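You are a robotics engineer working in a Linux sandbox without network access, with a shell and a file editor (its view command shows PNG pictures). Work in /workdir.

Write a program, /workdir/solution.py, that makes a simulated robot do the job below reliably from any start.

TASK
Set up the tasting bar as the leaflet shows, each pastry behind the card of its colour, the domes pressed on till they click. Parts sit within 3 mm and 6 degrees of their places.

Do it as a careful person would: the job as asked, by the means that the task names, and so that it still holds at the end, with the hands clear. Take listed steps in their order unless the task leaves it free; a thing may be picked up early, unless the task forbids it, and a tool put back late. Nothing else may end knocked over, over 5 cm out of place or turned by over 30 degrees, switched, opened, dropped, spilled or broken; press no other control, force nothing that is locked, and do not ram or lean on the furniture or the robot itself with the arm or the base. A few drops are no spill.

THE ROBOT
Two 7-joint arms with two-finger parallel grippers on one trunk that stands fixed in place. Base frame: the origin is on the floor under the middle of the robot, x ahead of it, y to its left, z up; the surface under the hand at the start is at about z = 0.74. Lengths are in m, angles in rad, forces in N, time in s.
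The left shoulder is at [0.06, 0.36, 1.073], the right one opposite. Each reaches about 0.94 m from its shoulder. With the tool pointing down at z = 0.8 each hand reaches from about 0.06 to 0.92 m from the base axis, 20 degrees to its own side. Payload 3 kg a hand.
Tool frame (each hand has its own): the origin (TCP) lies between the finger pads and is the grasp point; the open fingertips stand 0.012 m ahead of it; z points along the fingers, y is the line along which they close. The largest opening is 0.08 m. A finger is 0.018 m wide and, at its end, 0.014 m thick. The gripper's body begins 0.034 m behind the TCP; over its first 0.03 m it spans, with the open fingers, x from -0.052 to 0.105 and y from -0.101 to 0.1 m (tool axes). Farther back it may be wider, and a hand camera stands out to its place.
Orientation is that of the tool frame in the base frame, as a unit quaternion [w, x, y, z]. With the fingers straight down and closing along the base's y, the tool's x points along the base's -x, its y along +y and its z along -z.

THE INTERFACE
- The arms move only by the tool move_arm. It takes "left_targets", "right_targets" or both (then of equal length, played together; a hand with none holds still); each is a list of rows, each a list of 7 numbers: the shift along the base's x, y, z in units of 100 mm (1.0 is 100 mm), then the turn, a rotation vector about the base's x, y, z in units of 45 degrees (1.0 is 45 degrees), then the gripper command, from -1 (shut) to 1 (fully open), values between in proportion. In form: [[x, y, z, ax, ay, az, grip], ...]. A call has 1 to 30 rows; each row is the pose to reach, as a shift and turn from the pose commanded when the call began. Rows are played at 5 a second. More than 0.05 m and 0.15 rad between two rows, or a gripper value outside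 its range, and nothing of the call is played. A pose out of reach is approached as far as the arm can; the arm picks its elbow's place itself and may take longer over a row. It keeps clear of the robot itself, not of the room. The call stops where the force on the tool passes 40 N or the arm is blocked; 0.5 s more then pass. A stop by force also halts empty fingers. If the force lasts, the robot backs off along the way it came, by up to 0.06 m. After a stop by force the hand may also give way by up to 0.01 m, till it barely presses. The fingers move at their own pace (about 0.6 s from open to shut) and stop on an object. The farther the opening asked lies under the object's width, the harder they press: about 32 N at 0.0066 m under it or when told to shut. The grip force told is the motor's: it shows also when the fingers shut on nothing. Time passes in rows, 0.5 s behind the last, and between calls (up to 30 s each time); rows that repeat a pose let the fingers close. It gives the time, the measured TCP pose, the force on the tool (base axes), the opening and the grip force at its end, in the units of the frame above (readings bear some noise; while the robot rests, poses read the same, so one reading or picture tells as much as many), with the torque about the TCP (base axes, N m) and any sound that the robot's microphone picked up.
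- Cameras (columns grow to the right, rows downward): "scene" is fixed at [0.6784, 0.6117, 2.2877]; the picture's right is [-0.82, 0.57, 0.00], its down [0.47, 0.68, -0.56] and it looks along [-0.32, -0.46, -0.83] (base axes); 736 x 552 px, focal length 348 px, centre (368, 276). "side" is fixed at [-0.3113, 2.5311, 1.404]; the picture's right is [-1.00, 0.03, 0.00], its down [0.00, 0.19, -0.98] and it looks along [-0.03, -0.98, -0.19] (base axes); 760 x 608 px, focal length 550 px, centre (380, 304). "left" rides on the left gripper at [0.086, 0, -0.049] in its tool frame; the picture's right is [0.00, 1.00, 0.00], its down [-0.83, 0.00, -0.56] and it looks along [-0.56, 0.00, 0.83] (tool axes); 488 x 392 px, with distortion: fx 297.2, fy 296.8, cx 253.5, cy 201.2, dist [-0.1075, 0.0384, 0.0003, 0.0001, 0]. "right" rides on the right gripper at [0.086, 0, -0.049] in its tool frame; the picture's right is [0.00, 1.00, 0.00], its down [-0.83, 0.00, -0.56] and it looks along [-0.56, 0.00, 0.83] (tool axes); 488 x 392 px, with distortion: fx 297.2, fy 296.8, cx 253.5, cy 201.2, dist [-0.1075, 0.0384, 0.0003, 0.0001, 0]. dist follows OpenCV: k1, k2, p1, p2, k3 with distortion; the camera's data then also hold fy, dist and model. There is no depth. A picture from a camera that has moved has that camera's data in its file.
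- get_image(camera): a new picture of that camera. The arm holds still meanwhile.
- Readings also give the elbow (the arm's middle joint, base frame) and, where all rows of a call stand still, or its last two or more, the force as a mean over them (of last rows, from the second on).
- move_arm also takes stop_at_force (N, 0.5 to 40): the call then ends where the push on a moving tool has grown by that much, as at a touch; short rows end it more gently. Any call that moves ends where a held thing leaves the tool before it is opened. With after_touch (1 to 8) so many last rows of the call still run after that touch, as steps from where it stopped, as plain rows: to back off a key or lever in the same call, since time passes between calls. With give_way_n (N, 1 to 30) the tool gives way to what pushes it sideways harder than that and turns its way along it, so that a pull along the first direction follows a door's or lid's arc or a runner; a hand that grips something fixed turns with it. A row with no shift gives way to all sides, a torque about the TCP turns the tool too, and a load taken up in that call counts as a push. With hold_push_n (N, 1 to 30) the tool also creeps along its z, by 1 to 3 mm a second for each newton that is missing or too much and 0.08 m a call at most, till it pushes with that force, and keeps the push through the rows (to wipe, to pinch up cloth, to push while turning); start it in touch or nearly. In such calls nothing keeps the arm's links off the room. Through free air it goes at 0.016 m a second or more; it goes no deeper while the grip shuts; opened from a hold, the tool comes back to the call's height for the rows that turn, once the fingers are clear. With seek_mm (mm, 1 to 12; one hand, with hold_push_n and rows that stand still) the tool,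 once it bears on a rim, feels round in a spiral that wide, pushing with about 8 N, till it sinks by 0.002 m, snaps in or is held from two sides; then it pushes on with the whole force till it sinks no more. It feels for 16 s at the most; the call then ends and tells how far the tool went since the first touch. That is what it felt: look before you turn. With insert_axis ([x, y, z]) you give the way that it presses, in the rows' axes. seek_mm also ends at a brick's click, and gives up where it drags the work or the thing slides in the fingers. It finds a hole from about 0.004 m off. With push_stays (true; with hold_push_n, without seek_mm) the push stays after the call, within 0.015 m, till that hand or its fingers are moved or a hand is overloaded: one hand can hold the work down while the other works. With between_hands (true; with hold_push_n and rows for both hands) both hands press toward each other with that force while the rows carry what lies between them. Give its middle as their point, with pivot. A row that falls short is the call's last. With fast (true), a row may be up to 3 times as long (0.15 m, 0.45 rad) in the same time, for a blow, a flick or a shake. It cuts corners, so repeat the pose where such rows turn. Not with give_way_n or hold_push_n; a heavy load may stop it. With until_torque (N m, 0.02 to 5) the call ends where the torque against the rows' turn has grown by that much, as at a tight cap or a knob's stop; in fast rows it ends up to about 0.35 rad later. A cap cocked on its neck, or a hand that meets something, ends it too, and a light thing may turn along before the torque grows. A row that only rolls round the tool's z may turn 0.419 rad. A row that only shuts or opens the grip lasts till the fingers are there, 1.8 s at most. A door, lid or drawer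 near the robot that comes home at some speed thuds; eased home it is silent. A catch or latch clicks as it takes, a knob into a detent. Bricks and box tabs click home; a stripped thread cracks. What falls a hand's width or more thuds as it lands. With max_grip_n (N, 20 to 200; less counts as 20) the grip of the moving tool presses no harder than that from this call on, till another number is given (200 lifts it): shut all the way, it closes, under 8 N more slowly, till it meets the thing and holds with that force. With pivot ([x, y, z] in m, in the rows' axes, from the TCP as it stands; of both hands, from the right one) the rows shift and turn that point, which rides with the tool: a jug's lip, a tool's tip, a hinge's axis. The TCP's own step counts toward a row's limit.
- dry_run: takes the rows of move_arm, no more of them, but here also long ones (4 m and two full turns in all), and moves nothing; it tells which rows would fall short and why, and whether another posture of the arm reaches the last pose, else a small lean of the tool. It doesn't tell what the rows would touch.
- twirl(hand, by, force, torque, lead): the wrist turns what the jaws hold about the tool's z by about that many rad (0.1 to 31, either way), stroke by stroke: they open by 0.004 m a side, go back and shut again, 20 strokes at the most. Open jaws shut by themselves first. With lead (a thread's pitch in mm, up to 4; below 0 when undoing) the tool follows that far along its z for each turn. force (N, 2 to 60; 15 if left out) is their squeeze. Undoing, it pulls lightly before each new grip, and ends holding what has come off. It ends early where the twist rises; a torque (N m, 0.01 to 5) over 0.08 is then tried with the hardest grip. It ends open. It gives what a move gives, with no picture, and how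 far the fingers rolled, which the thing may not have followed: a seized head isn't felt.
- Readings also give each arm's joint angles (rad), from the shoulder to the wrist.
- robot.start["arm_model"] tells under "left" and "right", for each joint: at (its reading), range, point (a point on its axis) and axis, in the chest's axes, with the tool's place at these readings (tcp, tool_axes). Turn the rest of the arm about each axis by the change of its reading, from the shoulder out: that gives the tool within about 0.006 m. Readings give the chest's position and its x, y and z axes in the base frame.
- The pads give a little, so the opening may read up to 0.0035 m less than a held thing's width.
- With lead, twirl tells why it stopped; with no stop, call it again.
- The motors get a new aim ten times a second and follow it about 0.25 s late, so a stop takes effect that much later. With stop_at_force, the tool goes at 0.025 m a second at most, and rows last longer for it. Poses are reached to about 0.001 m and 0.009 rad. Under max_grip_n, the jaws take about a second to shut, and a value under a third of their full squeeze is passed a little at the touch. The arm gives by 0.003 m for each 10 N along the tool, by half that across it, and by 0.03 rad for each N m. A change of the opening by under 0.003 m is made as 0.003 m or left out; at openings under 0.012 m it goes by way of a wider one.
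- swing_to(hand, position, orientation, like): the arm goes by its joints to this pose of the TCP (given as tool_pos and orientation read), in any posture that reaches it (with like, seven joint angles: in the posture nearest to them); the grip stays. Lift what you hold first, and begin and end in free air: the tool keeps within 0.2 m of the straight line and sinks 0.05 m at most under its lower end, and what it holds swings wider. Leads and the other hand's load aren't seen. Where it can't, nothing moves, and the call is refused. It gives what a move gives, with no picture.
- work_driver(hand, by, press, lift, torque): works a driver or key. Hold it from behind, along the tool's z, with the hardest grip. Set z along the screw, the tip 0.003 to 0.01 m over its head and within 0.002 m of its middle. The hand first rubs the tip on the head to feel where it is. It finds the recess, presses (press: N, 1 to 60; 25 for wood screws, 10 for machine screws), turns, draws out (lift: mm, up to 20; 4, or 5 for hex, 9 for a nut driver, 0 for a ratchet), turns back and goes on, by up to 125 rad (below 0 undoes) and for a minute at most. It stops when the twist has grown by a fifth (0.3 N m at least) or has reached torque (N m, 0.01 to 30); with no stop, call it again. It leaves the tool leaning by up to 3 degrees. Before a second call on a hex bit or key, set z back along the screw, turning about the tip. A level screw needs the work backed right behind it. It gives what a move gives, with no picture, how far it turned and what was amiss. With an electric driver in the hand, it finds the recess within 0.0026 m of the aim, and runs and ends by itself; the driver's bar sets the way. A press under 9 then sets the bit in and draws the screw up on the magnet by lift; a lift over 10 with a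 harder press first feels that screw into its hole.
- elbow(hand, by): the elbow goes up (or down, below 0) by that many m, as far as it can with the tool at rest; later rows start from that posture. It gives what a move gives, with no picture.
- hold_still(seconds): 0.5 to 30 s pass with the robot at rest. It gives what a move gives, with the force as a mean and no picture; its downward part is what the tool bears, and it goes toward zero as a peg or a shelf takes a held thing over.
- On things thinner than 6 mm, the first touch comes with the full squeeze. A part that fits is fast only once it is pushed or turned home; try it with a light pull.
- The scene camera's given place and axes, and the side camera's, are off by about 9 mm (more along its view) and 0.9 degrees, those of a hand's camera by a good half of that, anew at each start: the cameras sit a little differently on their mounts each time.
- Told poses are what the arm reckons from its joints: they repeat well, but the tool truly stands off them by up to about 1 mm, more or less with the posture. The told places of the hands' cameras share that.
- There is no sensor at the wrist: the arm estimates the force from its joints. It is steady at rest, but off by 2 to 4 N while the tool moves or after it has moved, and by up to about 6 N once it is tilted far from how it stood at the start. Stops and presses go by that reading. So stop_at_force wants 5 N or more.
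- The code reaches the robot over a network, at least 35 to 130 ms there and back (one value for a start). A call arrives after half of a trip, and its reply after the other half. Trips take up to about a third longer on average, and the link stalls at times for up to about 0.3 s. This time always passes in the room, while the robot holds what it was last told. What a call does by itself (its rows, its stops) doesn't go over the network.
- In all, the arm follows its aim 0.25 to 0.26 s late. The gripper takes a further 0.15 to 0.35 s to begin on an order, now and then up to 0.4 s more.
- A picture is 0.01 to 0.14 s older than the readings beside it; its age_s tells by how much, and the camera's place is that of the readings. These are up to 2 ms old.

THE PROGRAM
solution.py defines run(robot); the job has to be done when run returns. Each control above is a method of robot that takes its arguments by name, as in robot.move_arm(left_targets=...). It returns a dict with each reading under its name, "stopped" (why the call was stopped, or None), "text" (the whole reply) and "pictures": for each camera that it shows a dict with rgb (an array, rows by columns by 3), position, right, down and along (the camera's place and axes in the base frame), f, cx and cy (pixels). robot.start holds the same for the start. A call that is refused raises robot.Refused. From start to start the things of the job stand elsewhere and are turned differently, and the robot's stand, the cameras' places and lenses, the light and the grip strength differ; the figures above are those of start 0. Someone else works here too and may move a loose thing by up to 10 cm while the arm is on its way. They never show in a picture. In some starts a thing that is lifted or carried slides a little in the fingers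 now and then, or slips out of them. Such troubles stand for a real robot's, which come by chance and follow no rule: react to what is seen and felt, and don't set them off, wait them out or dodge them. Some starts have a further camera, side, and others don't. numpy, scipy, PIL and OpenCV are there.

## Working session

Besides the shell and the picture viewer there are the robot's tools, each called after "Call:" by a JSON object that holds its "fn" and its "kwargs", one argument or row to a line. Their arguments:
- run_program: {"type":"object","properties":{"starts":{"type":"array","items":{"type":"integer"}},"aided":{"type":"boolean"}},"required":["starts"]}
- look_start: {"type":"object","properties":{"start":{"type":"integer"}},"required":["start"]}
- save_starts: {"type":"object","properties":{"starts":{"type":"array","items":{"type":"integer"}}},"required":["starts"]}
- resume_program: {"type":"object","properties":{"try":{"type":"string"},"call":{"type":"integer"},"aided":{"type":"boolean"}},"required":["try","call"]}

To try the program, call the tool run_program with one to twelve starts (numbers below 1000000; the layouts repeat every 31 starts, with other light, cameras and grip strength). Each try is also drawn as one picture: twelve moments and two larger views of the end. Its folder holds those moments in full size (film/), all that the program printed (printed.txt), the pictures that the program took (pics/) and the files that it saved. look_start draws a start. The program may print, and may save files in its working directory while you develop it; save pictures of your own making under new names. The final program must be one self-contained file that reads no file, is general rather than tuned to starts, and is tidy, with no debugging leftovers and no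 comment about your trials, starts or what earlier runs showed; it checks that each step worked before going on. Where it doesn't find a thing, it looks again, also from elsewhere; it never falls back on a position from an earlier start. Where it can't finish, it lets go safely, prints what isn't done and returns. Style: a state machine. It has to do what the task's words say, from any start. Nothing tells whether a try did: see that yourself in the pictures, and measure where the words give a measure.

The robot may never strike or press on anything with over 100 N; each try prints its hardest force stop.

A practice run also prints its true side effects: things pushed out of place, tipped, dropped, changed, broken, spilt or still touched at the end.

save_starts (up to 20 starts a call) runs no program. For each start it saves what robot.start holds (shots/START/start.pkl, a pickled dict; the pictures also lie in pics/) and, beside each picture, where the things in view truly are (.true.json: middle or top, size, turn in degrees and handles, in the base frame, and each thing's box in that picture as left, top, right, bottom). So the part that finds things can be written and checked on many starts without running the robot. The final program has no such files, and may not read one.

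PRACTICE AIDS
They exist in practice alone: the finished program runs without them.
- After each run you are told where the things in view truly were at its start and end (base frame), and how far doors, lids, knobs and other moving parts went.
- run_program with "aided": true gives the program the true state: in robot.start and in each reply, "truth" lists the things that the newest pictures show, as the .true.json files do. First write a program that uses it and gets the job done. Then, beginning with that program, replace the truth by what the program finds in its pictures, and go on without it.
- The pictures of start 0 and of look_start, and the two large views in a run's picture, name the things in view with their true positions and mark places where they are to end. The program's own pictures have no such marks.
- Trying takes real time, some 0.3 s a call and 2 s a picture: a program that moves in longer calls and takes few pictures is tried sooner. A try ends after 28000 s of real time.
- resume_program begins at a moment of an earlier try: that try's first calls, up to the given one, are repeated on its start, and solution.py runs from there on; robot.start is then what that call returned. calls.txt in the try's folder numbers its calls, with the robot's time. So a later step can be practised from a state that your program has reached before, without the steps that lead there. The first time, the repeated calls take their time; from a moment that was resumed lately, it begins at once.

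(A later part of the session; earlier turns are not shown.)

```bash
cd /workdir; cat dev/src/50_job.py
```

```text
# ---------------------------------------------------------------- the job

# Survey poses of the left hand (x, y, z, yaw, pitch in degrees); the right hand takes their mirror images.
# The second round looks from elsewhere.
SURVEYS = (((0.42, 0.48, 1.12, 0, 15), (0.68, 0.42, 1.12, 0, 5), (0.66, 0.07, 1.12, 10, 5),
            (0.45, 0.08, 1.12, 0, 15), (0.63, 0.08, 1.03, -110, 10), (0.60, 0.0, 1.0, 45, 10)),
           ((0.40, 0.52, 1.04, 60, 10), (0.62, 0.56, 1.04, 70, 10), (0.70, 0.32, 1.04, -170, -10),
            (0.68, 0.12, 1.06, -60, 10), (0.42, 0.22, 1.02, -50, 10)))
MOST_TRIES, MOST_MISSES, MOST_NUDGES, MOST_SURVEYS = 9, 18, 5, 30
TOUCH, MOST_PRESS = 5.0, 33.0
SOFT_SINK = 0.004
CENTRED = 0.0013        # a pastry farther off the middle of its cup is nudged there


class State(Enum):
    SURVEY = auto()
    CHOOSE = auto()
    APPROACH = auto()
    GRASP = auto()
    CARRY = auto()
    AIM = auto()
    INSERT = auto()
    PRESS = auto()
    RELEASE = auto()
    CHECK = auto()
    CENTRE = auto()
    PUT_BACK = auto()
    FINISH = auto()
    DONE = auto()


class Job:
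    """The state machine: each state is the method of its name and returns the next state."""

    def __init__(self, robot):
        self.link = Link(robot)
        self.arms = [Arm(self.link, 'left'), Arm(self.link, 'right')]
        self.scene = Scene()
        self.surveys = 0
        self.rounds, self.views = 0, []     # survey rounds and their views since anything was last touched
        self.lost_at = None                 # where to look more closely in the next survey
        self.tries, self.nudges, self.failed_plans, self.given_up = Counter(), Counter(), [], set()
        self.doubted = set()                # seats at which the board seemed moved
        self.plan = self.arm = self.part = None
        self.seat = self.fallbacks = None   # where the part is taken, and where it can be put back
        self.held = None                    # its frame in the tool, while it is held
        self.held_share = None              # how well its outline fitted there at best
        self.board = None                   # the board as this hand's camera has it
        self.known_poses = {}               # tool poses that are known to have the part at a seat
        self.overview = None                # the part as seen from over it
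        self.goal = self.misses = self.spiral = None

    def run(self):
        state = State.SURVEY
        while state is not State.DONE:
            try:
                state = getattr(self, state.name.lower())()
            except Exception as error:
                print('Cannot go on:', repr(error))
                state = State.DONE if state is State.FINISH else State.FINISH
        for seat in self.scene.seats:
            if not self.scene.is_filled(seat):
                print('Not done:', seat)

    # ---- helpers

    @property
    def grip(self):
        return self.plan.hold.grip

    def travel(self, arm, goal, over=0.0):
        """Takes the hand, with what it holds, by a clear way to this height over the goal. Returns whether it got there."""
        load = (self.part, self.held) if self.held and arm is self.arm else ()
        route = find_route(arm, arm.pose, raised(goal, over), self.scene.solids(), hand_body(arm.opening, *load))
        return bool(route) and arm.can_follow(route + [goal] * bool(over)) and arm.move(*route)

    def park(self, arms):
        for arm in arms:
            is_parked = np.linalg.norm(arm.pose[:3] - arm.park[:3]) < 0.02 or self.travel(arm, arm.park)
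            if not is_parked:
                arm.rise(max(0.03, 0.98 - arm.pose[2]))
                is_parked = self.travel(arm, arm.park)
            if arm.twist > 0.15 if is_parked else arm.pose[2] > 0.95:
                arm.swing_home()

    def look_round(self, arm):
        """Views from the survey's poses and from round the place where a part was lost."""
        self.park(self.arms)
        arm.set_opening(FULL_OPENING)
        poses = [pose_at((x, y * arm.side, z), yaw * arm.side * DEG, pitch * DEG)
                 for x, y, z, yaw, pitch in SURVEYS[self.rounds % len(SURVEYS)]]
        if self.lost_at is not None and arm is self.arm:
            x, y = self.lost_at[:2] - arm.shoulder[:2]
            poses += [pose_at((*self.lost_at[:2], TABLE_Z + 0.2), math.atan2(y, x) + yaw * DEG, 10 * DEG) for yaw in (-60, 0, 60)]
        return [arm.look() for pose in poses if self.travel(arm, pose)]

    def find_board(self):
        """Finds the board and calibrates both cameras on it."""
        own_views = [[view for view in self.views if view.camera is arm.camera] for arm in self.arms]
        if not all(own_views):
            return
        for views in own_views:
            views[0].camera.correction[:3] = find_pads(views)
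            for view in views:
                view.update()
        coarse = spot_board(self.views)
        fits = [calibrate(views, coarse) for views in own_views] if coarse else []
        if fits and min(fit.share for fit in fits) > SURE_SHARE / self.rounds:
            a, b = (fit.frame for fit in fits)
            self.scene.board = upright((*(a.origin + b.origin)[:2] / 2, TABLE_Z), a.yaw + wrap(b.yaw - a.yaw) / 2)

    def adopt(self, plan):
        """Makes this the present plan, if there is one."""
        if plan:
            self.plan, self.arm, self.part, self.seat = plan, plan.arm, plan.part, plan.seat
        return bool(plan)

    def go_over_part(self):
        """Takes the other hand away and this one, open, over the part. Returns whether it got there."""
        arm = self.arm
        self.rounds, self.views = 0, []
        self.park(other for other in self.arms if other is not arm or arm.twist > 0.45)
        if arm.asked_opening != self.grip.opening:
            arm.set_opening(self.grip.opening)
        return self.travel(arm, self.plan.pick, LOOK_HEIGHT)

    def fail(self, what):
        """Counts a failed try on the present part."""
        print(f'{self.part}: {what}')
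        self.tries[self.part] += 1
        self.failed_plans.append(self.plan)

    def lose(self, what):
        """Backs off and has the part looked for."""
        self.fail(what)
        if self.part.frame:
            self.scene.mistaken.append((self.part, self.part.middle(self.part.frame)))
        self.held = self.part.frame = self.part.seat = None
        self.lost_at = self.arm.pose[:3]
        self.arm.rise(max(0.05, TABLE_Z + self.part.height + 0.1 - self.arm.pose[2]))
        return State.SURVEY

    def aim_hand(self, frame):
        """Notes that the part stands at this frame and sets the goal so that the planned hold fits it."""
        hold, pick = self.plan.hold.frame, self.plan.pick
        planned = tool_frame(pick) @ hold
        self.part.frame = self.part.like(frame, planned)
        self.goal = tool_pose(self.part.frame @ hold.inverse(), pick[3])

    def close_on_part(self):
        arm, part = self.arm, self.part
        if part.is_soft:
            arm.set_opening(self.grip.width + 0.004, max_grip_n=part.grip_force)
            arm.cradle([self.grip.width - 0.0009] * 2 + [self.grip.width] * 2, SOFT_SINK)
        else:
            arm.set_opening(0.0, max_grip_n=part.grip_force)
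        pose = arm.pose
        self.held = tool_frame(pose_at(pose, self.goal[3], pose[4], self.goal[5])).inverse() @ part.frame
        self.held.origin[1], self.held_share = self.plan.hold.frame.origin[1], SURE_SHARE

    def feels_part(self):
        return not self.arm.is_shut and self.arm.squeeze > 0.8

    def watch_part(self):
        """Looks at the held part and notes if it has slid. Returns the view, or None if the part is gone."""
        arm, part = self.arm, self.part
        view = arm.look()
        fit = measure_held(view, part, self.held, self.held_share)
        is_seen = (part.is_soft and part.solids(fit.frame)[0].distance(view.tool.origin) < 0.009
                   and max(fit.share, colour_share(view, part, fit.frame) or 0.0) > 0.4)
        if not (is_seen or self.feels_part()):
            return None
        self.held, self.held_share = view.tool.inverse() @ fit.frame, max(self.held_share, fit.share)
        return view

    def watch_board(self, view, load):
        """Notes where this view has the board at the seat. Returns False if the board seems to have been moved."""
        scene, seat = self.scene, self.seat
        fit = scene.measure_board(view, self.board, seat, load)
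        if fit.share < 0.35 or apart(fit.frame(seat.frame.origin), scene.board(seat.frame.origin)) > SEAT_TOLERANCE:
            return seat in self.doubted or fit.count < 10 and self.board is not scene.board
        if fit.count > 25:
            self.board = fit.frame
        return True

    def sees_pastry_shifted(self, view):
        """Whether the pastry that the held dome is to cover has left the middle of its cup."""
        pastry = next(part for part in self.scene.parts if part.seat in self.seat.needs)
        fit, offset = self.scene.find_in_seat(view, self.board, pastry, pastry.seat)
        is_shifted = fit.share > SURE_SHARE and np.linalg.norm(offset) > 1.7 * CENTRED and self.nudges[pastry] < MOST_NUDGES
        if is_shifted:
            pastry.offset = offset
        return is_shifted

    def has_clicked(self):
        return any('snap' in sound or 'click' in sound for sound in self.link.sounds)

    def set_down_here(self):
        """Lowers the held part until it touches something."""
        self.arm.lower(raised(self.arm.pose, TABLE_Z - self.part.lowest(self.arm.tool @ self.held)), TOUCH)
        self.seat = Spot(self.arm.tool @ self.held)

    # ---- states

    def survey(self):
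        """Looks over the whole table with both hands and finds the board, the leaflet and the parts."""
        scene = self.scene
        for arm in self.arms:
            self.views += self.look_round(arm)
        self.surveys, self.rounds, self.lost_at = self.surveys + 1, self.rounds + 1, None
        if scene.board:
            scene.find_board_again(self.views)
        else:
            self.find_board()
        if scene.board:
            scene.leaflet = find_leaflet(self.views) or scene.leaflet
            scene.review(self.views)
            scene.find_missing(self.views, self.surveys > 1, LEAST_MERIT / self.rounds)
        if self.rounds < len(SURVEYS) and not all(part.frame for part in scene.parts):
            return State.SURVEY
        return State.CHOOSE if scene.board else State.FINISH

    def choose(self):
        """Picks the next part of the first unfinished step, with a hand and a grip for it."""
        scene = self.scene
        for part in scene.parts:
            if (isinstance(part, Pastry) and part.seat and not scene.is_covered(part.seat)
                    and np.linalg.norm(part.offset) > CENTRED and self.nudges[part] < MOST_NUDGES):
                self.nudges[part] += 1
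                if self.adopt(centring_plan(scene, self.arms, part)):
                    return State.CENTRE
        may_survey = not self.rounds and self.surveys < MOST_SURVEYS
        waiting = [seat for seat in scene.open_seats() if seat not in self.given_up]
        if not waiting:
            return State.SURVEY if may_survey else State.FINISH
        step = [seat for seat in waiting if seat.kind is waiting[0].kind]
        loose = [part for part in scene.parts if part.frame and not part.seat and self.tries[part] < MOST_TRIES]
        jobs = [(part, seat) for seat in step for part in loose if seat.takes(part)]
        plan = next_plan(scene, self.arms, jobs, self.failed_plans)
        if jobs and not plan:
            plan = clearing_plan(scene, self.arms, jobs, [part for part in loose if part.stands_free], self.failed_plans)
        if self.adopt(plan):
            self.tries[self.part] += isinstance(self.seat, Spot)
            return State.APPROACH
        if may_survey:
            return State.SURVEY
        self.given_up.update(step)
        return State.CHOOSE

    def approach(self):
        """Goes over the part and looks where it is now."""
        arm, part, scene = self.arm, self.part, self.scene
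        if not self.go_over_part():
            self.fail('the hand did not get over it')
            return State.CHOOSE
        self.overview = arm.look()
        frame = part.frame if scene.is_hidden(part, self.overview) else scene.find_near(part, [self.overview], part.frame, 0.015)
        if frame is None:
            return self.lose('not where it was')
        if apart(frame.origin, part.frame.origin) > 0.005:
            self.tries[part] += 1
            part.frame = frame
            return State.CHOOSE
        self.aim_hand(frame)
        return State.GRASP

    def grasp(self):
        """Goes down round the part, looks at it once more, closes the fingers and lifts it."""
        arm, part, scene = self.arm, self.part, self.scene
        over = SOFT_SINK * part.is_soft
        arm.move(raised(self.goal, LOOK_HEIGHT - 0.005))
        if arm.lower(raised(self.goal, over), TOUCH) > 0.002:
            return self.lose('the hand met something on its way down')
        view = arm.look()
        self.fallbacks = scene.fallback_spots(part)
        if not scene.is_hidden(part, view):
            fit = scene.measure(part, [view], part.frame, may_turn=False, rise=0.0005)
            if fit.share < (0.25 if part.is_askew else 0.35) or apart(fit.frame.origin, part.frame.origin) > 0.005:
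                return self.lose('not between the fingers')
            self.aim_hand(scene.measure(part, [self.overview, view], fit.frame, (6, 3, 2), may_turn=False, rise=0.001).frame)
        arm.move(raised(self.goal, over))
        if self.grip.tips == SKIM:
            arm.lower(raised(self.goal, -2 * SKIM), TOUCH, 0.001)
        self.close_on_part()
        if not part.is_soft and abs(arm.opening - self.grip.width) > 0.004:
            arm.set_opening(self.grip.opening)
            return self.lose('missed by the fingers')
        self.known_poses = {spot: [self.goal] for spot in self.fallbacks if apart(spot.frame.origin, part.frame.origin) < 0.006}
        self.known_poses[self.seat] = [self.plan.place]
        part.frame = None
        arm.rise(0.03, speed=0.05)
        return State.CARRY if self.watch_part() else self.lose('slipped out')

    def carry(self):
        """Takes the part over its place."""
        arm, part, scene = self.arm, self.part, self.scene
        options = stances(arm, part, self.held, self.seat.release_frame(scene.board), release_opening(self.grip), scene.solids())
        options.sort(key=lambda stance: stance.cost + part.flip_cost * stance.flipped + travel_cost(arm.pose, stance.pose))
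        self.board, self.misses, self.spiral = scene.board, 0, 0
        for pose in [stance.pose for stance in options[:6]] + self.known_poses.get(self.seat, []):
            if self.travel(arm, pose, LOOK_HEIGHT):
                return State.AIM
            if not self.watch_part():
                return self.lose('slipped out')
        self.fail('no way to its place')
        return State.PUT_BACK

    def aim(self):
        """Measures the part in the fingers and the board, and brings the part close over its place."""
        arm, part, seat = self.arm, self.part, self.seat
        for is_close in (False, True)[self.misses > 0:]:
            view = self.watch_part()
            if not view:
                return self.lose('slipped out')
            now = arm.tool @ self.held
            if isinstance(seat, Seat) and not self.watch_board(view, part.solids(now)):
                self.doubted.add(seat)
                self.fail('the board is not where it was')
                return State.PUT_BACK
            if isinstance(seat, Seat) and isinstance(part, Dome) and not is_close and self.sees_pastry_shifted(view):
                self.fail('the pastry has shifted')
                return State.PUT_BACK
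            board = self.board
            if isinstance(seat, Seat) and isinstance(part, (Pastry, Dome)):
                board = self.scene.centre_on_cup(view.without(part.solids(now) * part.is_soft), board, seat)
            self.goal = tool_pose(part.like(seat.release_frame(board), now) @ self.held.inverse(), arm.yaw)
            if not is_close:
                arm.move(raised(self.goal, arm.pose[2] - self.goal[2] - 0.003))
                arm.lower(raised(self.goal, seat.depth + 0.012), TOUCH + 1)
        return State.INSERT

    def insert(self):
        """Lowers the part into its place; after each landing on the rim, at the next point of a small spiral."""
        arm, part, seat = self.arm, self.part, self.seat
        angle, radius = 2.4 * self.spiral, 0.0006 * self.spiral ** 0.6
        goal = self.goal + [radius * math.cos(angle), radius * math.sin(angle), 0, 0, 0, 0]
        self.link.sounds.clear()
        arm.lower(raised(goal, seat.depth + 0.004), TOUCH + 1)
        beyond = 0.0 if part.is_soft else 0.02      # all but a soft part are lowered until they touch
        left = arm.lower(raised(goal, -beyond), TOUCH + 1, 0.002 if seat.depth else 0.001) - beyond
        if not part.is_soft and not self.feels_part():
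            return self.lose('slipped out')
        is_dome = isinstance(part, Dome) and isinstance(seat, Seat)
        if not seat.depth or left < 0.45 * seat.depth or is_dome and self.has_clicked():
            return State.PRESS if is_dome else State.RELEASE
        self.misses, self.spiral, self.held_share = self.misses + 1, self.spiral + 1, SURE_SHARE
        if left > seat.depth + 0.002:       # it touched early, so it has slid down in the fingers
            self.spiral = 0
        if left > seat.depth - 0.002:       # it stands on the rim, which tells how high it sits in the fingers
            self.held = arm.tool.inverse() @ Frame((seat.depth - left) * UP) @ arm.tool @ self.held
        arm.rise(seat.depth + 0.006)
        if self.misses < MOST_MISSES:
            return State.AIM
        self.fail('does not go in')
        arm.rise(0.03)
        return State.PUT_BACK

    def press(self):
        """Presses the dome down until it clicks. If the hand leans or it won't click, leaves it for a new grip."""
        arm = self.arm
        for _ in range(24 if abs(self.goal[4]) < 24 * DEG else 0):
            if self.has_clicked() or arm.push > MOST_PRESS:
                break
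            arm.nudge(-0.0015 * UP)
        arm.nudge(0.0003 * max(0.0, arm.push - 2) * UP)
        if not self.has_clicked():
            self.fail('has not clicked')
            self.seat = Spot(self.seat.release_frame(self.board))
        return State.RELEASE

    def release(self):
        """Opens the fingers and takes the hand up."""
        self.arm.set_opening(release_opening(self.grip))
        self.held = None
        self.arm.rise(LOOK_HEIGHT)
        return State.CHECK

    def check(self):
        """Looks whether the part stands where it was to go."""
        part, seat, scene = self.part, self.seat, self.scene
        view = self.arm.look()
        if isinstance(seat, Spot):
            part.frame = scene.find_near(part, [view], seat.frame, 0.015)
            if not part.frame:
                return self.lose('did not stay where it was set down')
            part.is_askew = part.frame.tilt > LEVEL
            return State.CHOOSE if seat is self.plan.seat else State.SURVEY
        self.watch_board(view, part.solids(self.board @ seat.frame))
        fit, offset = scene.find_in_seat(view, self.board, part, seat)
        if fit.share < 0.35 or np.linalg.norm(offset) > SEAT_TOLERANCE + part.play:
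            return self.lose('is not in its place')
        scene.put(part, seat, offset)
        return State.CHOOSE

    def centre(self):
        """Nudges a pastry to the middle of its cup: the fingers close there until both just touch it."""
        arm, part, seat, scene = self.arm, self.part, self.seat, self.scene
        if not self.go_over_part():
            return State.CHOOSE
        view, self.board = arm.look().without(part.solids(Frame(part.offset) @ part.frame)), scene.board
        if not self.watch_board(view, []):
            self.doubted.add(seat)
            return State.SURVEY
        self.aim_hand(scene.centre_on_cup(view, self.board, seat) @ seat.frame)
        arm.move(raised(self.goal, 0.02))
        if arm.lower(self.goal, TOUCH, 0.002) < 0.003:
            arm.set_opening(self.grip.width, max_grip_n=part.grip_force)
        return State.RELEASE

    def put_back(self):
        """Chooses where to set down a part that can't be brought to its place."""
        if self.fallbacks:
            self.seat = self.fallbacks.pop(0)
            return State.CARRY
        self.set_down_here()
        return State.RELEASE

    def finish(self):
        """Sets down what is still held and takes both hands away."""
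        if self.held:
            self.set_down_here()
            self.release()
        self.park(self.arms)
        return State.DONE


def run(robot):
    Job(robot).run()
```

```bash
cd /workdir; cat dev/src/05_arm.py dev/src/35_reach.py dev/src/40_plan.py
```

```text
# ---------------------------------------------------------------- the arms

ROWS_A_SECOND, MOST_ROWS = 5, 30
FULL_OPENING = 0.08
PLAIN_POSTURE = [-0.32, -0.4, 0.0, 2.3, 0.0, 1.45, -0.32]


class Link:
    """The connection to the robot; keeps the newest readings and the sounds heard."""

    def __init__(self, robot):
        self.robot, self.readings, self.sounds = robot, robot.start, []

    def call(self, control, **arguments):
        reply = getattr(self.robot, control)(**arguments)
        if 'left_tool_pos' in reply:
            self.readings = reply
        if reply.get('heard'):
            self.sounds.append(str(reply['heard']))
        return reply


class Arm:
    """One arm with its gripper and its hand camera."""

    def __init__(self, link, name):
        self.link, self.name = link, name
        self.side = 1.0 if name == 'left' else -1.0
        start = link.robot.start
        model = start['arm_model'][name]
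        self.shoulder = np.array(start['chest position']) + model['point'][0]
        self.yaw_range = model['range'][6]
        self.yaw, self.asked_opening, self.camera = 0.0, FULL_OPENING, None
        self.park = pose_at((0.42, 0.48 * self.side, 1.12), 0.0, 15 * DEG)

    def read(self, what):
        return np.array(self.link.readings[f'{self.name}_{what}'], float)

    @property
    def tool(self):
        return Frame(self.read('tool_pos'), Rotation.from_quat(np.roll(self.read('orientation'), -1)).as_matrix())

    @property
    def pose(self):
        return tool_pose(self.tool, self.yaw)

    @property
    def opening(self):
        return float(self.read('grip_width'))

    @property
    def is_shut(self):
        return self.opening < 0.0015

    @property
    def push(self):
        """The upward force on the tool."""
        return float(self.read('ft_force')[2])

    @property
    def squeeze(self):
        return float(self.read('grasp_force'))

    @property
    def twist(self):
        """The roll of the upper arm, which creeps away from zero as the hand goes round the table."""
        return abs(self.read('joint angles')[2])

    def swing_home(self):
        """Goes by the joints to the parking pose, in the arm's plain posture."""
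        x, y, z, w = Rotation.from_matrix(tool_axes(self.park)).as_quat()
        try:
            self.link.call('swing_to', hand=self.name, position=self.park[:3].tolist(), orientation=[w, x, y, z], like=PLAIN_POSTURE)
            self.yaw = self.park[3]
        except self.link.robot.Refused as refusal:
            print('The arm could not be parked:', refusal)

    def rows(self, shifts, turns, openings=None):
        openings = np.full(len(shifts), self.asked_opening) if openings is None else np.array(openings)
        grips = np.clip(2 * openings / FULL_OPENING - 1, -1, 1)
        return {f'{self.name}_targets': np.c_[shifts * 10, turns / (45 * DEG), grips].tolist()}

    def rows_to(self, poses):
        tool = self.tool
        turns = Rotation.from_matrix(tool_axes(poses) @ tool.axes.T).as_rotvec()
        past_half_turn = np.abs(turns[:, 2] - (poses[:, 3] - self.pose[3])) > math.pi
        turns[past_half_turn] -= 2 * math.pi * unit(turns[past_half_turn])
        return self.rows(poses[:, :3] - tool.origin, turns)

    def play(self, poses, **options):
        """Plays these poses, one a row. Returns whether the arm got through them all."""
        calls = max(len(poses) / MOST_ROWS, np.ptp(np.array(poses)[:, 3]) / (130 * DEG))
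        for part in np.array_split(np.array(poses), math.ceil(calls)):
            reply = self.link.call('move_arm', **self.rows_to(part), **options)
            self.yaw = min(part[:, 3], key=lambda yaw: abs(wrap(yaw - self.pose[3])))
            if reply['stopped'] or 'out of reach' in reply['text']:
                return False
        return True

    def move(self, *waypoints, speed=0.18):
        """Goes through the waypoints in straight lines and comes to rest. Returns whether it got there."""
        poses = spaced([self.pose, *waypoints], speed / ROWS_A_SECOND, 0.125)
        return self.play(poses + [poses[-1]])

    def rise(self, by, speed=0.1):
        return self.move(raised(self.pose, by), speed=speed)

    def lower(self, goal, force, step=0.004):
        """Goes down to the goal until it is there or touches something; returns the height left.

        The force is estimated and may jump in free air, so a touch counts when it repeats at the same height.
        """
        last_stop = math.inf
        while True:
            height = self.pose[2] - goal[2]
            heights = np.linspace(height, 0, max(1, math.ceil(height / step)) + 1)[1:]
            arrived = self.play([raised(goal, z) for z in heights], stop_at_force=force)
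            height = self.pose[2] - goal[2]
            if arrived or height < 0.0012 or height > last_stop - 0.001 or self.is_shut:
                return height
            last_stop, goal = height, raised(self.pose, -height)

    def nudge(self, shift, **options):
        """Shifts the commanded pose, also while the tool presses on something."""
        shifts = np.outer([0.5, 1, 1], shift)
        return self.link.call('move_arm', **self.rows(shifts, 0 * shifts), **options)

    def set_opening(self, opening, **options):
        self.asked_opening = opening
        self.nudge(np.zeros(3), **options)

    def cradle(self, openings, sink):
        """Takes the fingers through these openings, one a row, while the tool sinks a little."""
        shifts = np.outer(np.minimum(np.arange(1, len(openings) + 1) / 2, 1), -sink * UP)
        self.asked_opening = openings[-1]
        self.link.call('move_arm', **self.rows(shifts, 0 * shifts, openings))

    def can_follow(self, waypoints):
        """Asks the robot whether the arm can go through these waypoints from where it is."""
        poses = [a + (b - a) * t for a, b in itertools.pairwise([self.pose, *waypoints])
                 for t in np.linspace(0, 1, math.ceil(abs(b[3] - a[3]) / (45 * DEG) + 1e-9) + 1)[1:]]
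        try:
            return 'fall short' not in self.link.call('dry_run', **self.rows_to(np.array(poses)))['text']
        except self.link.robot.Refused:
            return False

    def look(self):
        picture = self.link.call('get_image', camera=self.name)['pictures'][self.name]
        self.camera = self.camera or Camera(picture, self.tool)
        return View(picture, self.camera, self.opening)


def spaced(waypoints, shift_step, turn_step):
    """Poses along the waypoints, at most one step apart, with a soft start and stop on each leg."""
    poses = []
    for a, b in itertools.pairwise(waypoints):
        steps = max(np.linalg.norm(b[:3] - a[:3]) / shift_step, np.linalg.norm(b[3:] - a[3:]) / turn_step)
        weights = np.ones(1) if steps < 0.5 else np.r_[0.5, np.ones(math.ceil(steps - 1 + 1e-9)), 0.5]
        if steps > 0.01 or not poses:
            poses += [a + (b - a) * t for t in np.cumsum(weights) / weights.sum()]
    return poses


# ---------------------------------------------------------------- reach and clearance

FINGERTIP, FINGER_HALF = 0.0124, 0.009
UPPER_ARM, FOREARM, FOREARM_KINK = 0.3266, 0.3928, 12 * DEG
WRIST_BACK, WRIST_ASIDE, WRIST_RADIUS, WRIST_SWAY = 0.2104, 0.088, 0.056, 0.028


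def balls(x, y, z, radius):
    """Balls (x, y, z, radius) that fill the shell of a box."""
    lines = [np.linspace(low + radius, high - radius, max(1, math.ceil((high - low - 2 * radius) / (1.7 * radius)) + 1))
             if high - low > 2 * radius else np.array([(low + high) / 2]) for low, high in (x, y, z)]
    centres = corners(*lines)
    shell = np.any((centres == centres.min(axis=0)) | (centres == centres.max(axis=0)), axis=1)
    return np.c_[centres[shell], np.full(shell.sum(), radius)]


HAND = np.vstack([
    balls((-0.024, 0.024), (-0.106, 0.106), (-0.056, -0.031), 0.0125),
    balls((-0.034, 0.034), (-0.106, 0.106), (-0.12, -0.052), 0.034),
    balls((-0.058, -0.028), (-0.019, 0.019), (-0.088, -0.039), 0.012),
    balls((0.069, 0.112), (-0.02, 0.02), (-0.088, -0.043), 0.011),
    balls((0.03, 0.09), (-0.02, 0.02), (-0.11, -0.07), 0.02),
    balls((-0.075, 0.075), (-0.075, 0.075), (-0.15, -0.1), 0.025),
    balls((-0.048, 0.048), (-0.048, 0.048), (-0.3, -0.12), 0.048)])


def fingers(opening):
    inner = opening / 2
    finger = np.vstack([balls((-FINGER_HALF, FINGER_HALF), (inner, inner + 0.014), (-0.006, FINGERTIP), 0.0035),
                        balls((-0.01, 0.01), (inner + 0.004, inner + 0.02), (-0.02, -0.004), 0.008),
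                        balls((-0.011, 0.011), (inner + 0.006, inner + 0.028), (-0.04, -0.016), 0.011)])
    return np.vstack([finger, finger * [1, -1, 1, 1]])


def load_balls(part, held):
    """Balls round a part that sits at the frame `held` in the tool."""
    x, y = np.add(part.half, part.radius)
    shell = balls((-x, x), (-y, y), (0, part.height), 0.008)
    shell = shell[np.hypot(shell[:, 0], shell[:, 1]) < max(x, y) + (0.0 if part.radius else 1.0)]
    return np.c_[held(shell[:, :3]), shell[:, 3]]


def forearm_angle(length):
    """Between the forearm and the line from the wrist to the shoulder, which is this long."""
    return np.arccos(np.clip((FOREARM ** 2 + length ** 2 - UPPER_ARM ** 2) / (2 * FOREARM * length), -1, 1)) + FOREARM_KINK


def wrists(arm, poses):
    """Where the wrist is at each pose if the elbow is up."""
    back = -tool_axes(poses)[:, :, 2]
    wrist = on_axis = poses[:, :3] + WRIST_BACK * back
    for _ in range(2):
        line = unit(arm.shoulder - wrist)
        angle = forearm_angle(np.linalg.norm(arm.shoulder - wrist, axis=1))[:, None]
        forearm = line * np.cos(angle) + unit(UP - line * line[:, 2:]) * np.sin(angle)
        wrist = on_axis + WRIST_ASIDE * unit(forearm - back * np.sum(forearm * back, axis=1)[:, None])
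    return wrist


def ease(arm, poses):
    """How far each pose stays from the arm's limits: 1 or more is easy, 0 or less can't be held."""
    line = wrists(arm, poses) - arm.shoulder
    length, azimuth = np.linalg.norm(line, axis=1), np.arctan2(line[:, 1], line[:, 0])
    forearm_slope = forearm_angle(length) - np.arcsin(line[:, 2] / length)
    along = tool_axes(poses)[:, :, 2]
    tool_slope = np.arctan2(-along[:, 2], along[:, 0] * np.cos(azimuth) + along[:, 1] * np.sin(azimuth))
    roll = arm.side * (poses[:, 3] - azimuth)
    return np.min([(0.7165 - length) / 0.02, (length - 0.25) / 0.05, (tool_slope - forearm_slope - 5 * DEG) / (15 * DEG),
                   (roll - arm.yaw_range[0] - 8 * DEG) / (15 * DEG), (arm.yaw_range[1] - 8 * DEG - roll) / (15 * DEG)], axis=0)


def clearance(poses, body, solids, arm=None):
    """The gap, up to 25 mm, between the balls of a body at each pose and the solids or the table.

    With an arm, its wrist and the near end of its forearm count too.
    """
    centres = poses[:, None, :3] + np.einsum('nij,kj->nki', tool_axes(poses), body[:, :3])
    radii = body[:, 3]
    if arm:
        wrist = wrists(arm, poses)[:, None]
        inward = unit(arm.shoulder - wrist)
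        sway = np.cross(UP, inward) * np.array([-WRIST_SWAY, WRIST_SWAY])[:, None]
        centres = np.hstack([centres, wrist + sway, wrist + inward * np.array([0.07, 0.14])[:, None]])
        radii = np.r_[radii, [WRIST_RADIUS] * 4]
    radii = np.broadcast_to(radii, centres.shape[:2])
    bottoms = centres[..., 2] - radii
    gaps = np.minimum(bottoms - TABLE_Z, 0.025)
    span = (centres - radii[..., None]).min(axis=(0, 1)), (centres + radii[..., None]).max(axis=(0, 1))
    for solid in solids:
        low, high = solid.bounds[0] - 0.025, solid.bounds[1] + 0.025
        if np.any(low > span[1]) or np.any(high < span[0]):
            continue
        near = ((bottoms < high[2]) & (centres[..., 0] + radii > low[0]) & (centres[..., 0] - radii < high[0])
                & (centres[..., 1] + radii > low[1]) & (centres[..., 1] - radii < high[1]))
        gaps[near] = np.minimum(gaps[near], solid.distance(centres[near]) - radii[near])
    return gaps.min(axis=1)


def find_route(arm, start, goal, solids, body):
    """Waypoints from start to goal: up, across at the lowest height that is clear, and down. None if there are none."""
    def pulled_in(pose, pitch_share):
        inward = unit((arm.shoulder - pose[:3]) * [1, 1, 0])
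        distance = apart(pose, arm.shoulder)
        return np.r_[pose[:3] + (distance - np.clip(distance, 0.5, 0.66)) * inward, pose[3], pose[4:] * pitch_share]

    def is_clear(waypoints, margin):
        poses = np.array(spaced(waypoints, 0.015, 0.12))
        return ease(arm, poses).min() > least_ease and clearance(poses, body, solids, arm).min() > margin

    ends = np.array([start, goal])
    least_ease = min(0.0, ease(arm, ends).min() - 0.1)
    start_gap, goal_gap = np.minimum(clearance(ends, body, solids, arm) - 0.003, 0.002)
    for lift in (0.0, 0.015, 0.03, 0.05, 0.07, 0.09, 0.12, 0.15, 0.19, 0.24, 0.3):
        a, b = (raised(end, max(0.0, ends[:, 2].min() + lift - end[2])) for end in ends)
        if not (is_clear([start, a], start_gap) and is_clear([b, goal], goal_gap)):
            break
        for way in ([a, b], [a, raised(b, a[2] - b[2]), b], [a, pulled_in(a, 1), pulled_in(b, 1), b],
                    [a, pulled_in(a, 0), pulled_in(b, 0), b]):
            if is_clear(way, 0.014):
                return way + [goal]
    return None


# ---------------------------------------------------------------- choosing a hand and a grip

EASY_PITCH, MOST_PITCH, MOST_ROLL = 48 * DEG, 74 * DEG, 25 * DEG
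LOOK_HEIGHT = 0.06

Hold = namedtuple('Hold', 'cost grip frame')        # frame: the part in the tool's axes
Stance = namedtuple('Stance', 'cost pose flipped')
Plan = namedtuple('Plan', 'cost arm part seat hold pick place')


def holds(part, rests):
    """The ways to take the part from these rests: each grip with each pitch of the tool, the cheapest first."""
    found = []
    for rest, grip, pitch in ((rest, grip, pitch * DEG) for rest in rests for grip in rest.grips for pitch in grip.pitches):
        height = grip.tips + FINGERTIP * math.cos(pitch) + FINGER_HALF * abs(math.sin(pitch))
        tool = tool_frame(pose_at(turn(grip.yaw * UP) @ (-grip.shift, 0, height), grip.yaw, pitch))
        found.append(Hold(grip.cost + abs(pitch) / (10 * DEG), grip, tool.inverse() @ part.resting(rest)))
    return sorted(found, key=lambda hold: hold.cost)


def stances(arm, part, held, frame, opening, solids, leeway=0.0):
    """The tool poses that have the held part at this frame, in any turn that looks alike, with a cost for tight ones.

    With some leeway the fingers may be tried where they might touch something.
    """
    spins = np.arange(0, 360, 180 if part.yaw_step else 10) * DEG
    axes = frame.axes @ Rotation.from_rotvec(np.outer(spins, UP)).as_matrix() @ held.axes.T
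    points_down = (axes[:, 2, 2] < -math.cos(MOST_PITCH)) & (np.abs(axes[:, 2, 1]) < math.sin(MOST_ROLL))
    axes, spins = axes[points_down], spins[points_down]
    if not len(spins):
        return []
    poses = np.c_[frame.origin - axes @ held.origin, Rotation.from_matrix(axes @ TOOL_DOWN).as_euler('ZYX')]
    poses = np.vstack([poses + [0, 0, 0, turns * 2 * math.pi, 0, 0] for turns in (-1, 0, 1)])
    eases = np.minimum(ease(arm, poses), ease(arm, raised(poses, LOOK_HEIGHT)))
    poses, flipped, eases = poses[eases > 0], np.tile(spins > 0, 3)[eases > 0], eases[eases > 0]
    if not len(poses):
        return []
    hand_gap = np.min([clearance(raised(poses, z), HAND, solids, arm) for z in (0.0, LOOK_HEIGHT)], axis=0)
    hand_gap = np.minimum(hand_gap, clearance(poses, HAND, part.solids(frame)) + 0.006)
    finger_gap = np.min([clearance(raised(poses, z), fingers(opening), solids) for z in (0.0, 0.015, 0.03)], axis=0)
    toward_other_arm = np.maximum(0.22 - poses[:, 0] - arm.side * poses[:, 1], 0)
    costs = (6 * np.clip(1 - hand_gap / 0.02, 0, 1) ** 2 + 6 * np.clip(1 - finger_gap / 0.008, 0, 2) ** 2 + 30 * toward_other_arm
             + 3 * np.clip(1 - eases, 0, 1) ** 2 + (np.abs(poses[:, 5]) + np.maximum(np.abs(poses[:, 4]) - EASY_PITCH, 0)) / (5 * DEG))
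    usable = (hand_gap > 0.001) & (finger_gap > 0.0008 - leeway)
    return [Stance(*entry) for entry in zip(costs[usable], poses[usable], flipped[usable])]


def release_opening(grip):
    return grip.width + 0.009


def travel_cost(a, b):
    return 2 * apart(a, b) + 0.5 * abs(a[3] - b[3])


def make_plans(scene, arms, jobs, failed):
    """Yields ways to do one of the jobs, each a part and its seat; the cheapest first. The parts are alike and rest alike.

    Ways that resemble one of the failed plans cost more.
    """
    def setback(arm, part, pose):
        return 3 * sum(old.arm is arm and old.part is part and np.linalg.norm(old.pick[3:] - pose[3:]) < 25 * DEG for old in failed)

    plans = []
    solids = {part: scene.solids(but=part) for part, _ in jobs}
    first = jobs[0][0]
    for hold in holds(first, first.rests_near(first.frame)):
        plans.sort(key=lambda plan: plan.cost)
        while plans and plans[0].cost < hold.cost + 1.5:
            yield plans.pop(0)
        for arm in arms:
            now, picks, places = arm.pose, {}, {}
            for part, seat in jobs:
                if part not in picks:
                    picks[part] = [pick._replace(cost=pick.cost + setback(arm, part, pick.pose)) for pick in
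                                   stances(arm, part, hold.frame, part.frame, hold.grip.opening, solids[part], 0.003 * part.is_askew)]
                if picks[part] and seat not in places:
                    places[seat] = stances(arm, part, hold.frame, seat.release_frame(scene.board),
                                           release_opening(hold.grip), solids[part])
                pairs = [Plan(hold.cost + seat.cost + pick.cost + place.cost + part.flip_cost * (pick.flipped != place.flipped)
                              + travel_cost(now, pick.pose) + travel_cost(pick.pose, place.pose),
                              arm, part, seat, hold, pick.pose, place.pose)
                         for pick in picks[part] for place in places[seat]]
                plans += sorted(pairs, key=lambda plan: plan.cost)[:3]
    yield from sorted(plans, key=lambda plan: plan.cost)


def hand_body(opening, part=None, held=None):
    return np.vstack([HAND, fingers(opening)] + ([load_balls(part, held)] if held else []))


def has_way_in(scene, plan):
    """Whether the hand finds a clear way to the part."""
    return bool(find_route(plan.arm, plan.arm.pose, raised(plan.pick, LOOK_HEIGHT), scene.solids(), hand_body(plan.hold.grip.opening)))


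def has_way_on(scene, plan):
    """Whether the hand finds a clear way with the part to its seat."""
    return bool(find_route(plan.arm, raised(plan.pick, 0.03), raised(plan.place, LOOK_HEIGHT), scene.solids(but=plan.part),
                           hand_body(plan.hold.grip.width, plan.part, plan.hold.frame)))


def best_plan(scene, arms, jobs, failed):
    plans = itertools.islice(make_plans(scene, arms, jobs, failed), 40) if jobs else ()
    return next((plan for plan in plans if has_way_in(scene, plan) and has_way_on(scene, plan)), None)


def shifting_plan(scene, arms, parts, failed):
    """A plan that sets one of the parts down upright, or else so that a further move brings it nearer to that."""
    def jobs_for(scene, part, rest):
        if rest.turn == UPRIGHT and not part.stands_free:
            return [(part, seat) for seat in scene.open_seats() if seat.takes(part)]
        return [(part, spot) for spot in scene.free_spots(part, rest)]

    def leads_on(part, spot, rests):
        moved = copy.copy(part)
        moved.frame = spot.frame
        after = scene.lacking([part])
        after.parts.append(moved)
        return any(best_plan(after, arms, jobs_for(after, moved, rest), []) for rest in rests)

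    for part in parts:
        for step, rest in enumerate(part.rests[:max(map(part.rests.index, part.rests_near(part.frame))) + 1]):
            jobs = jobs_for(scene, part, rest)
            plan = best_plan(scene, arms, jobs, failed)
            if plan and step:
                plan = best_plan(scene, arms, [job for job in jobs if leads_on(*job, part.rests[:step])], failed)
            if plan:
                return plan
    return None


def next_plan(scene, arms, jobs, failed):
    """A plan that brings one of the jobs on; parts that have fallen come first."""
    fallen = list(dict.fromkeys(part for part, _ in jobs if part.is_askew))
    return shifting_plan(scene, arms, fallen, failed) or best_plan(scene, arms, [job for job in jobs if job[0] not in fallen], failed)


def clearing_plan(scene, arms, jobs, movable, failed):
    """A plan that sets aside a part which is in the way of the jobs, or else brings a job's own part nearer."""
    wanted = [part for part, _ in jobs]
    near = sorted((part for part in movable if part not in wanted),
                  key=lambda part: min(apart(part.frame.origin, other.frame.origin) for other in wanted) - part.height)[:4]
    for size in (1, 2, 3):
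        for group in itertools.combinations(near, size):
            plan = next_plan(scene.lacking(group), arms, jobs, failed) and shifting_plan(scene, arms, group, failed)
            if plan:
                return plan
    return shifting_plan(scene, arms, [part for part in movable if part in wanted], failed)


def centring_plan(scene, arms, part):
    """A plan to close the fingers on a pastry in its cup, along the way that it is off the middle."""
    plans = [Plan(hold.cost + stance.cost + travel_cost(arm.pose, stance.pose) + 30 * (tool_axes(stance.pose)[:, 0] @ unit(part.offset)) ** 2,
                  arm, part, part.seat, hold, stance.pose, stance.pose)
             for hold in holds(part, [part.CENTRING]) for arm in arms
             for stance in stances(arm, part, hold.frame, part.frame, hold.grip.opening, scene.solids(but=part))]
    return next((plan for plan in sorted(plans, key=lambda plan: plan.cost)[:40] if has_way_in(scene, plan)), None)
```

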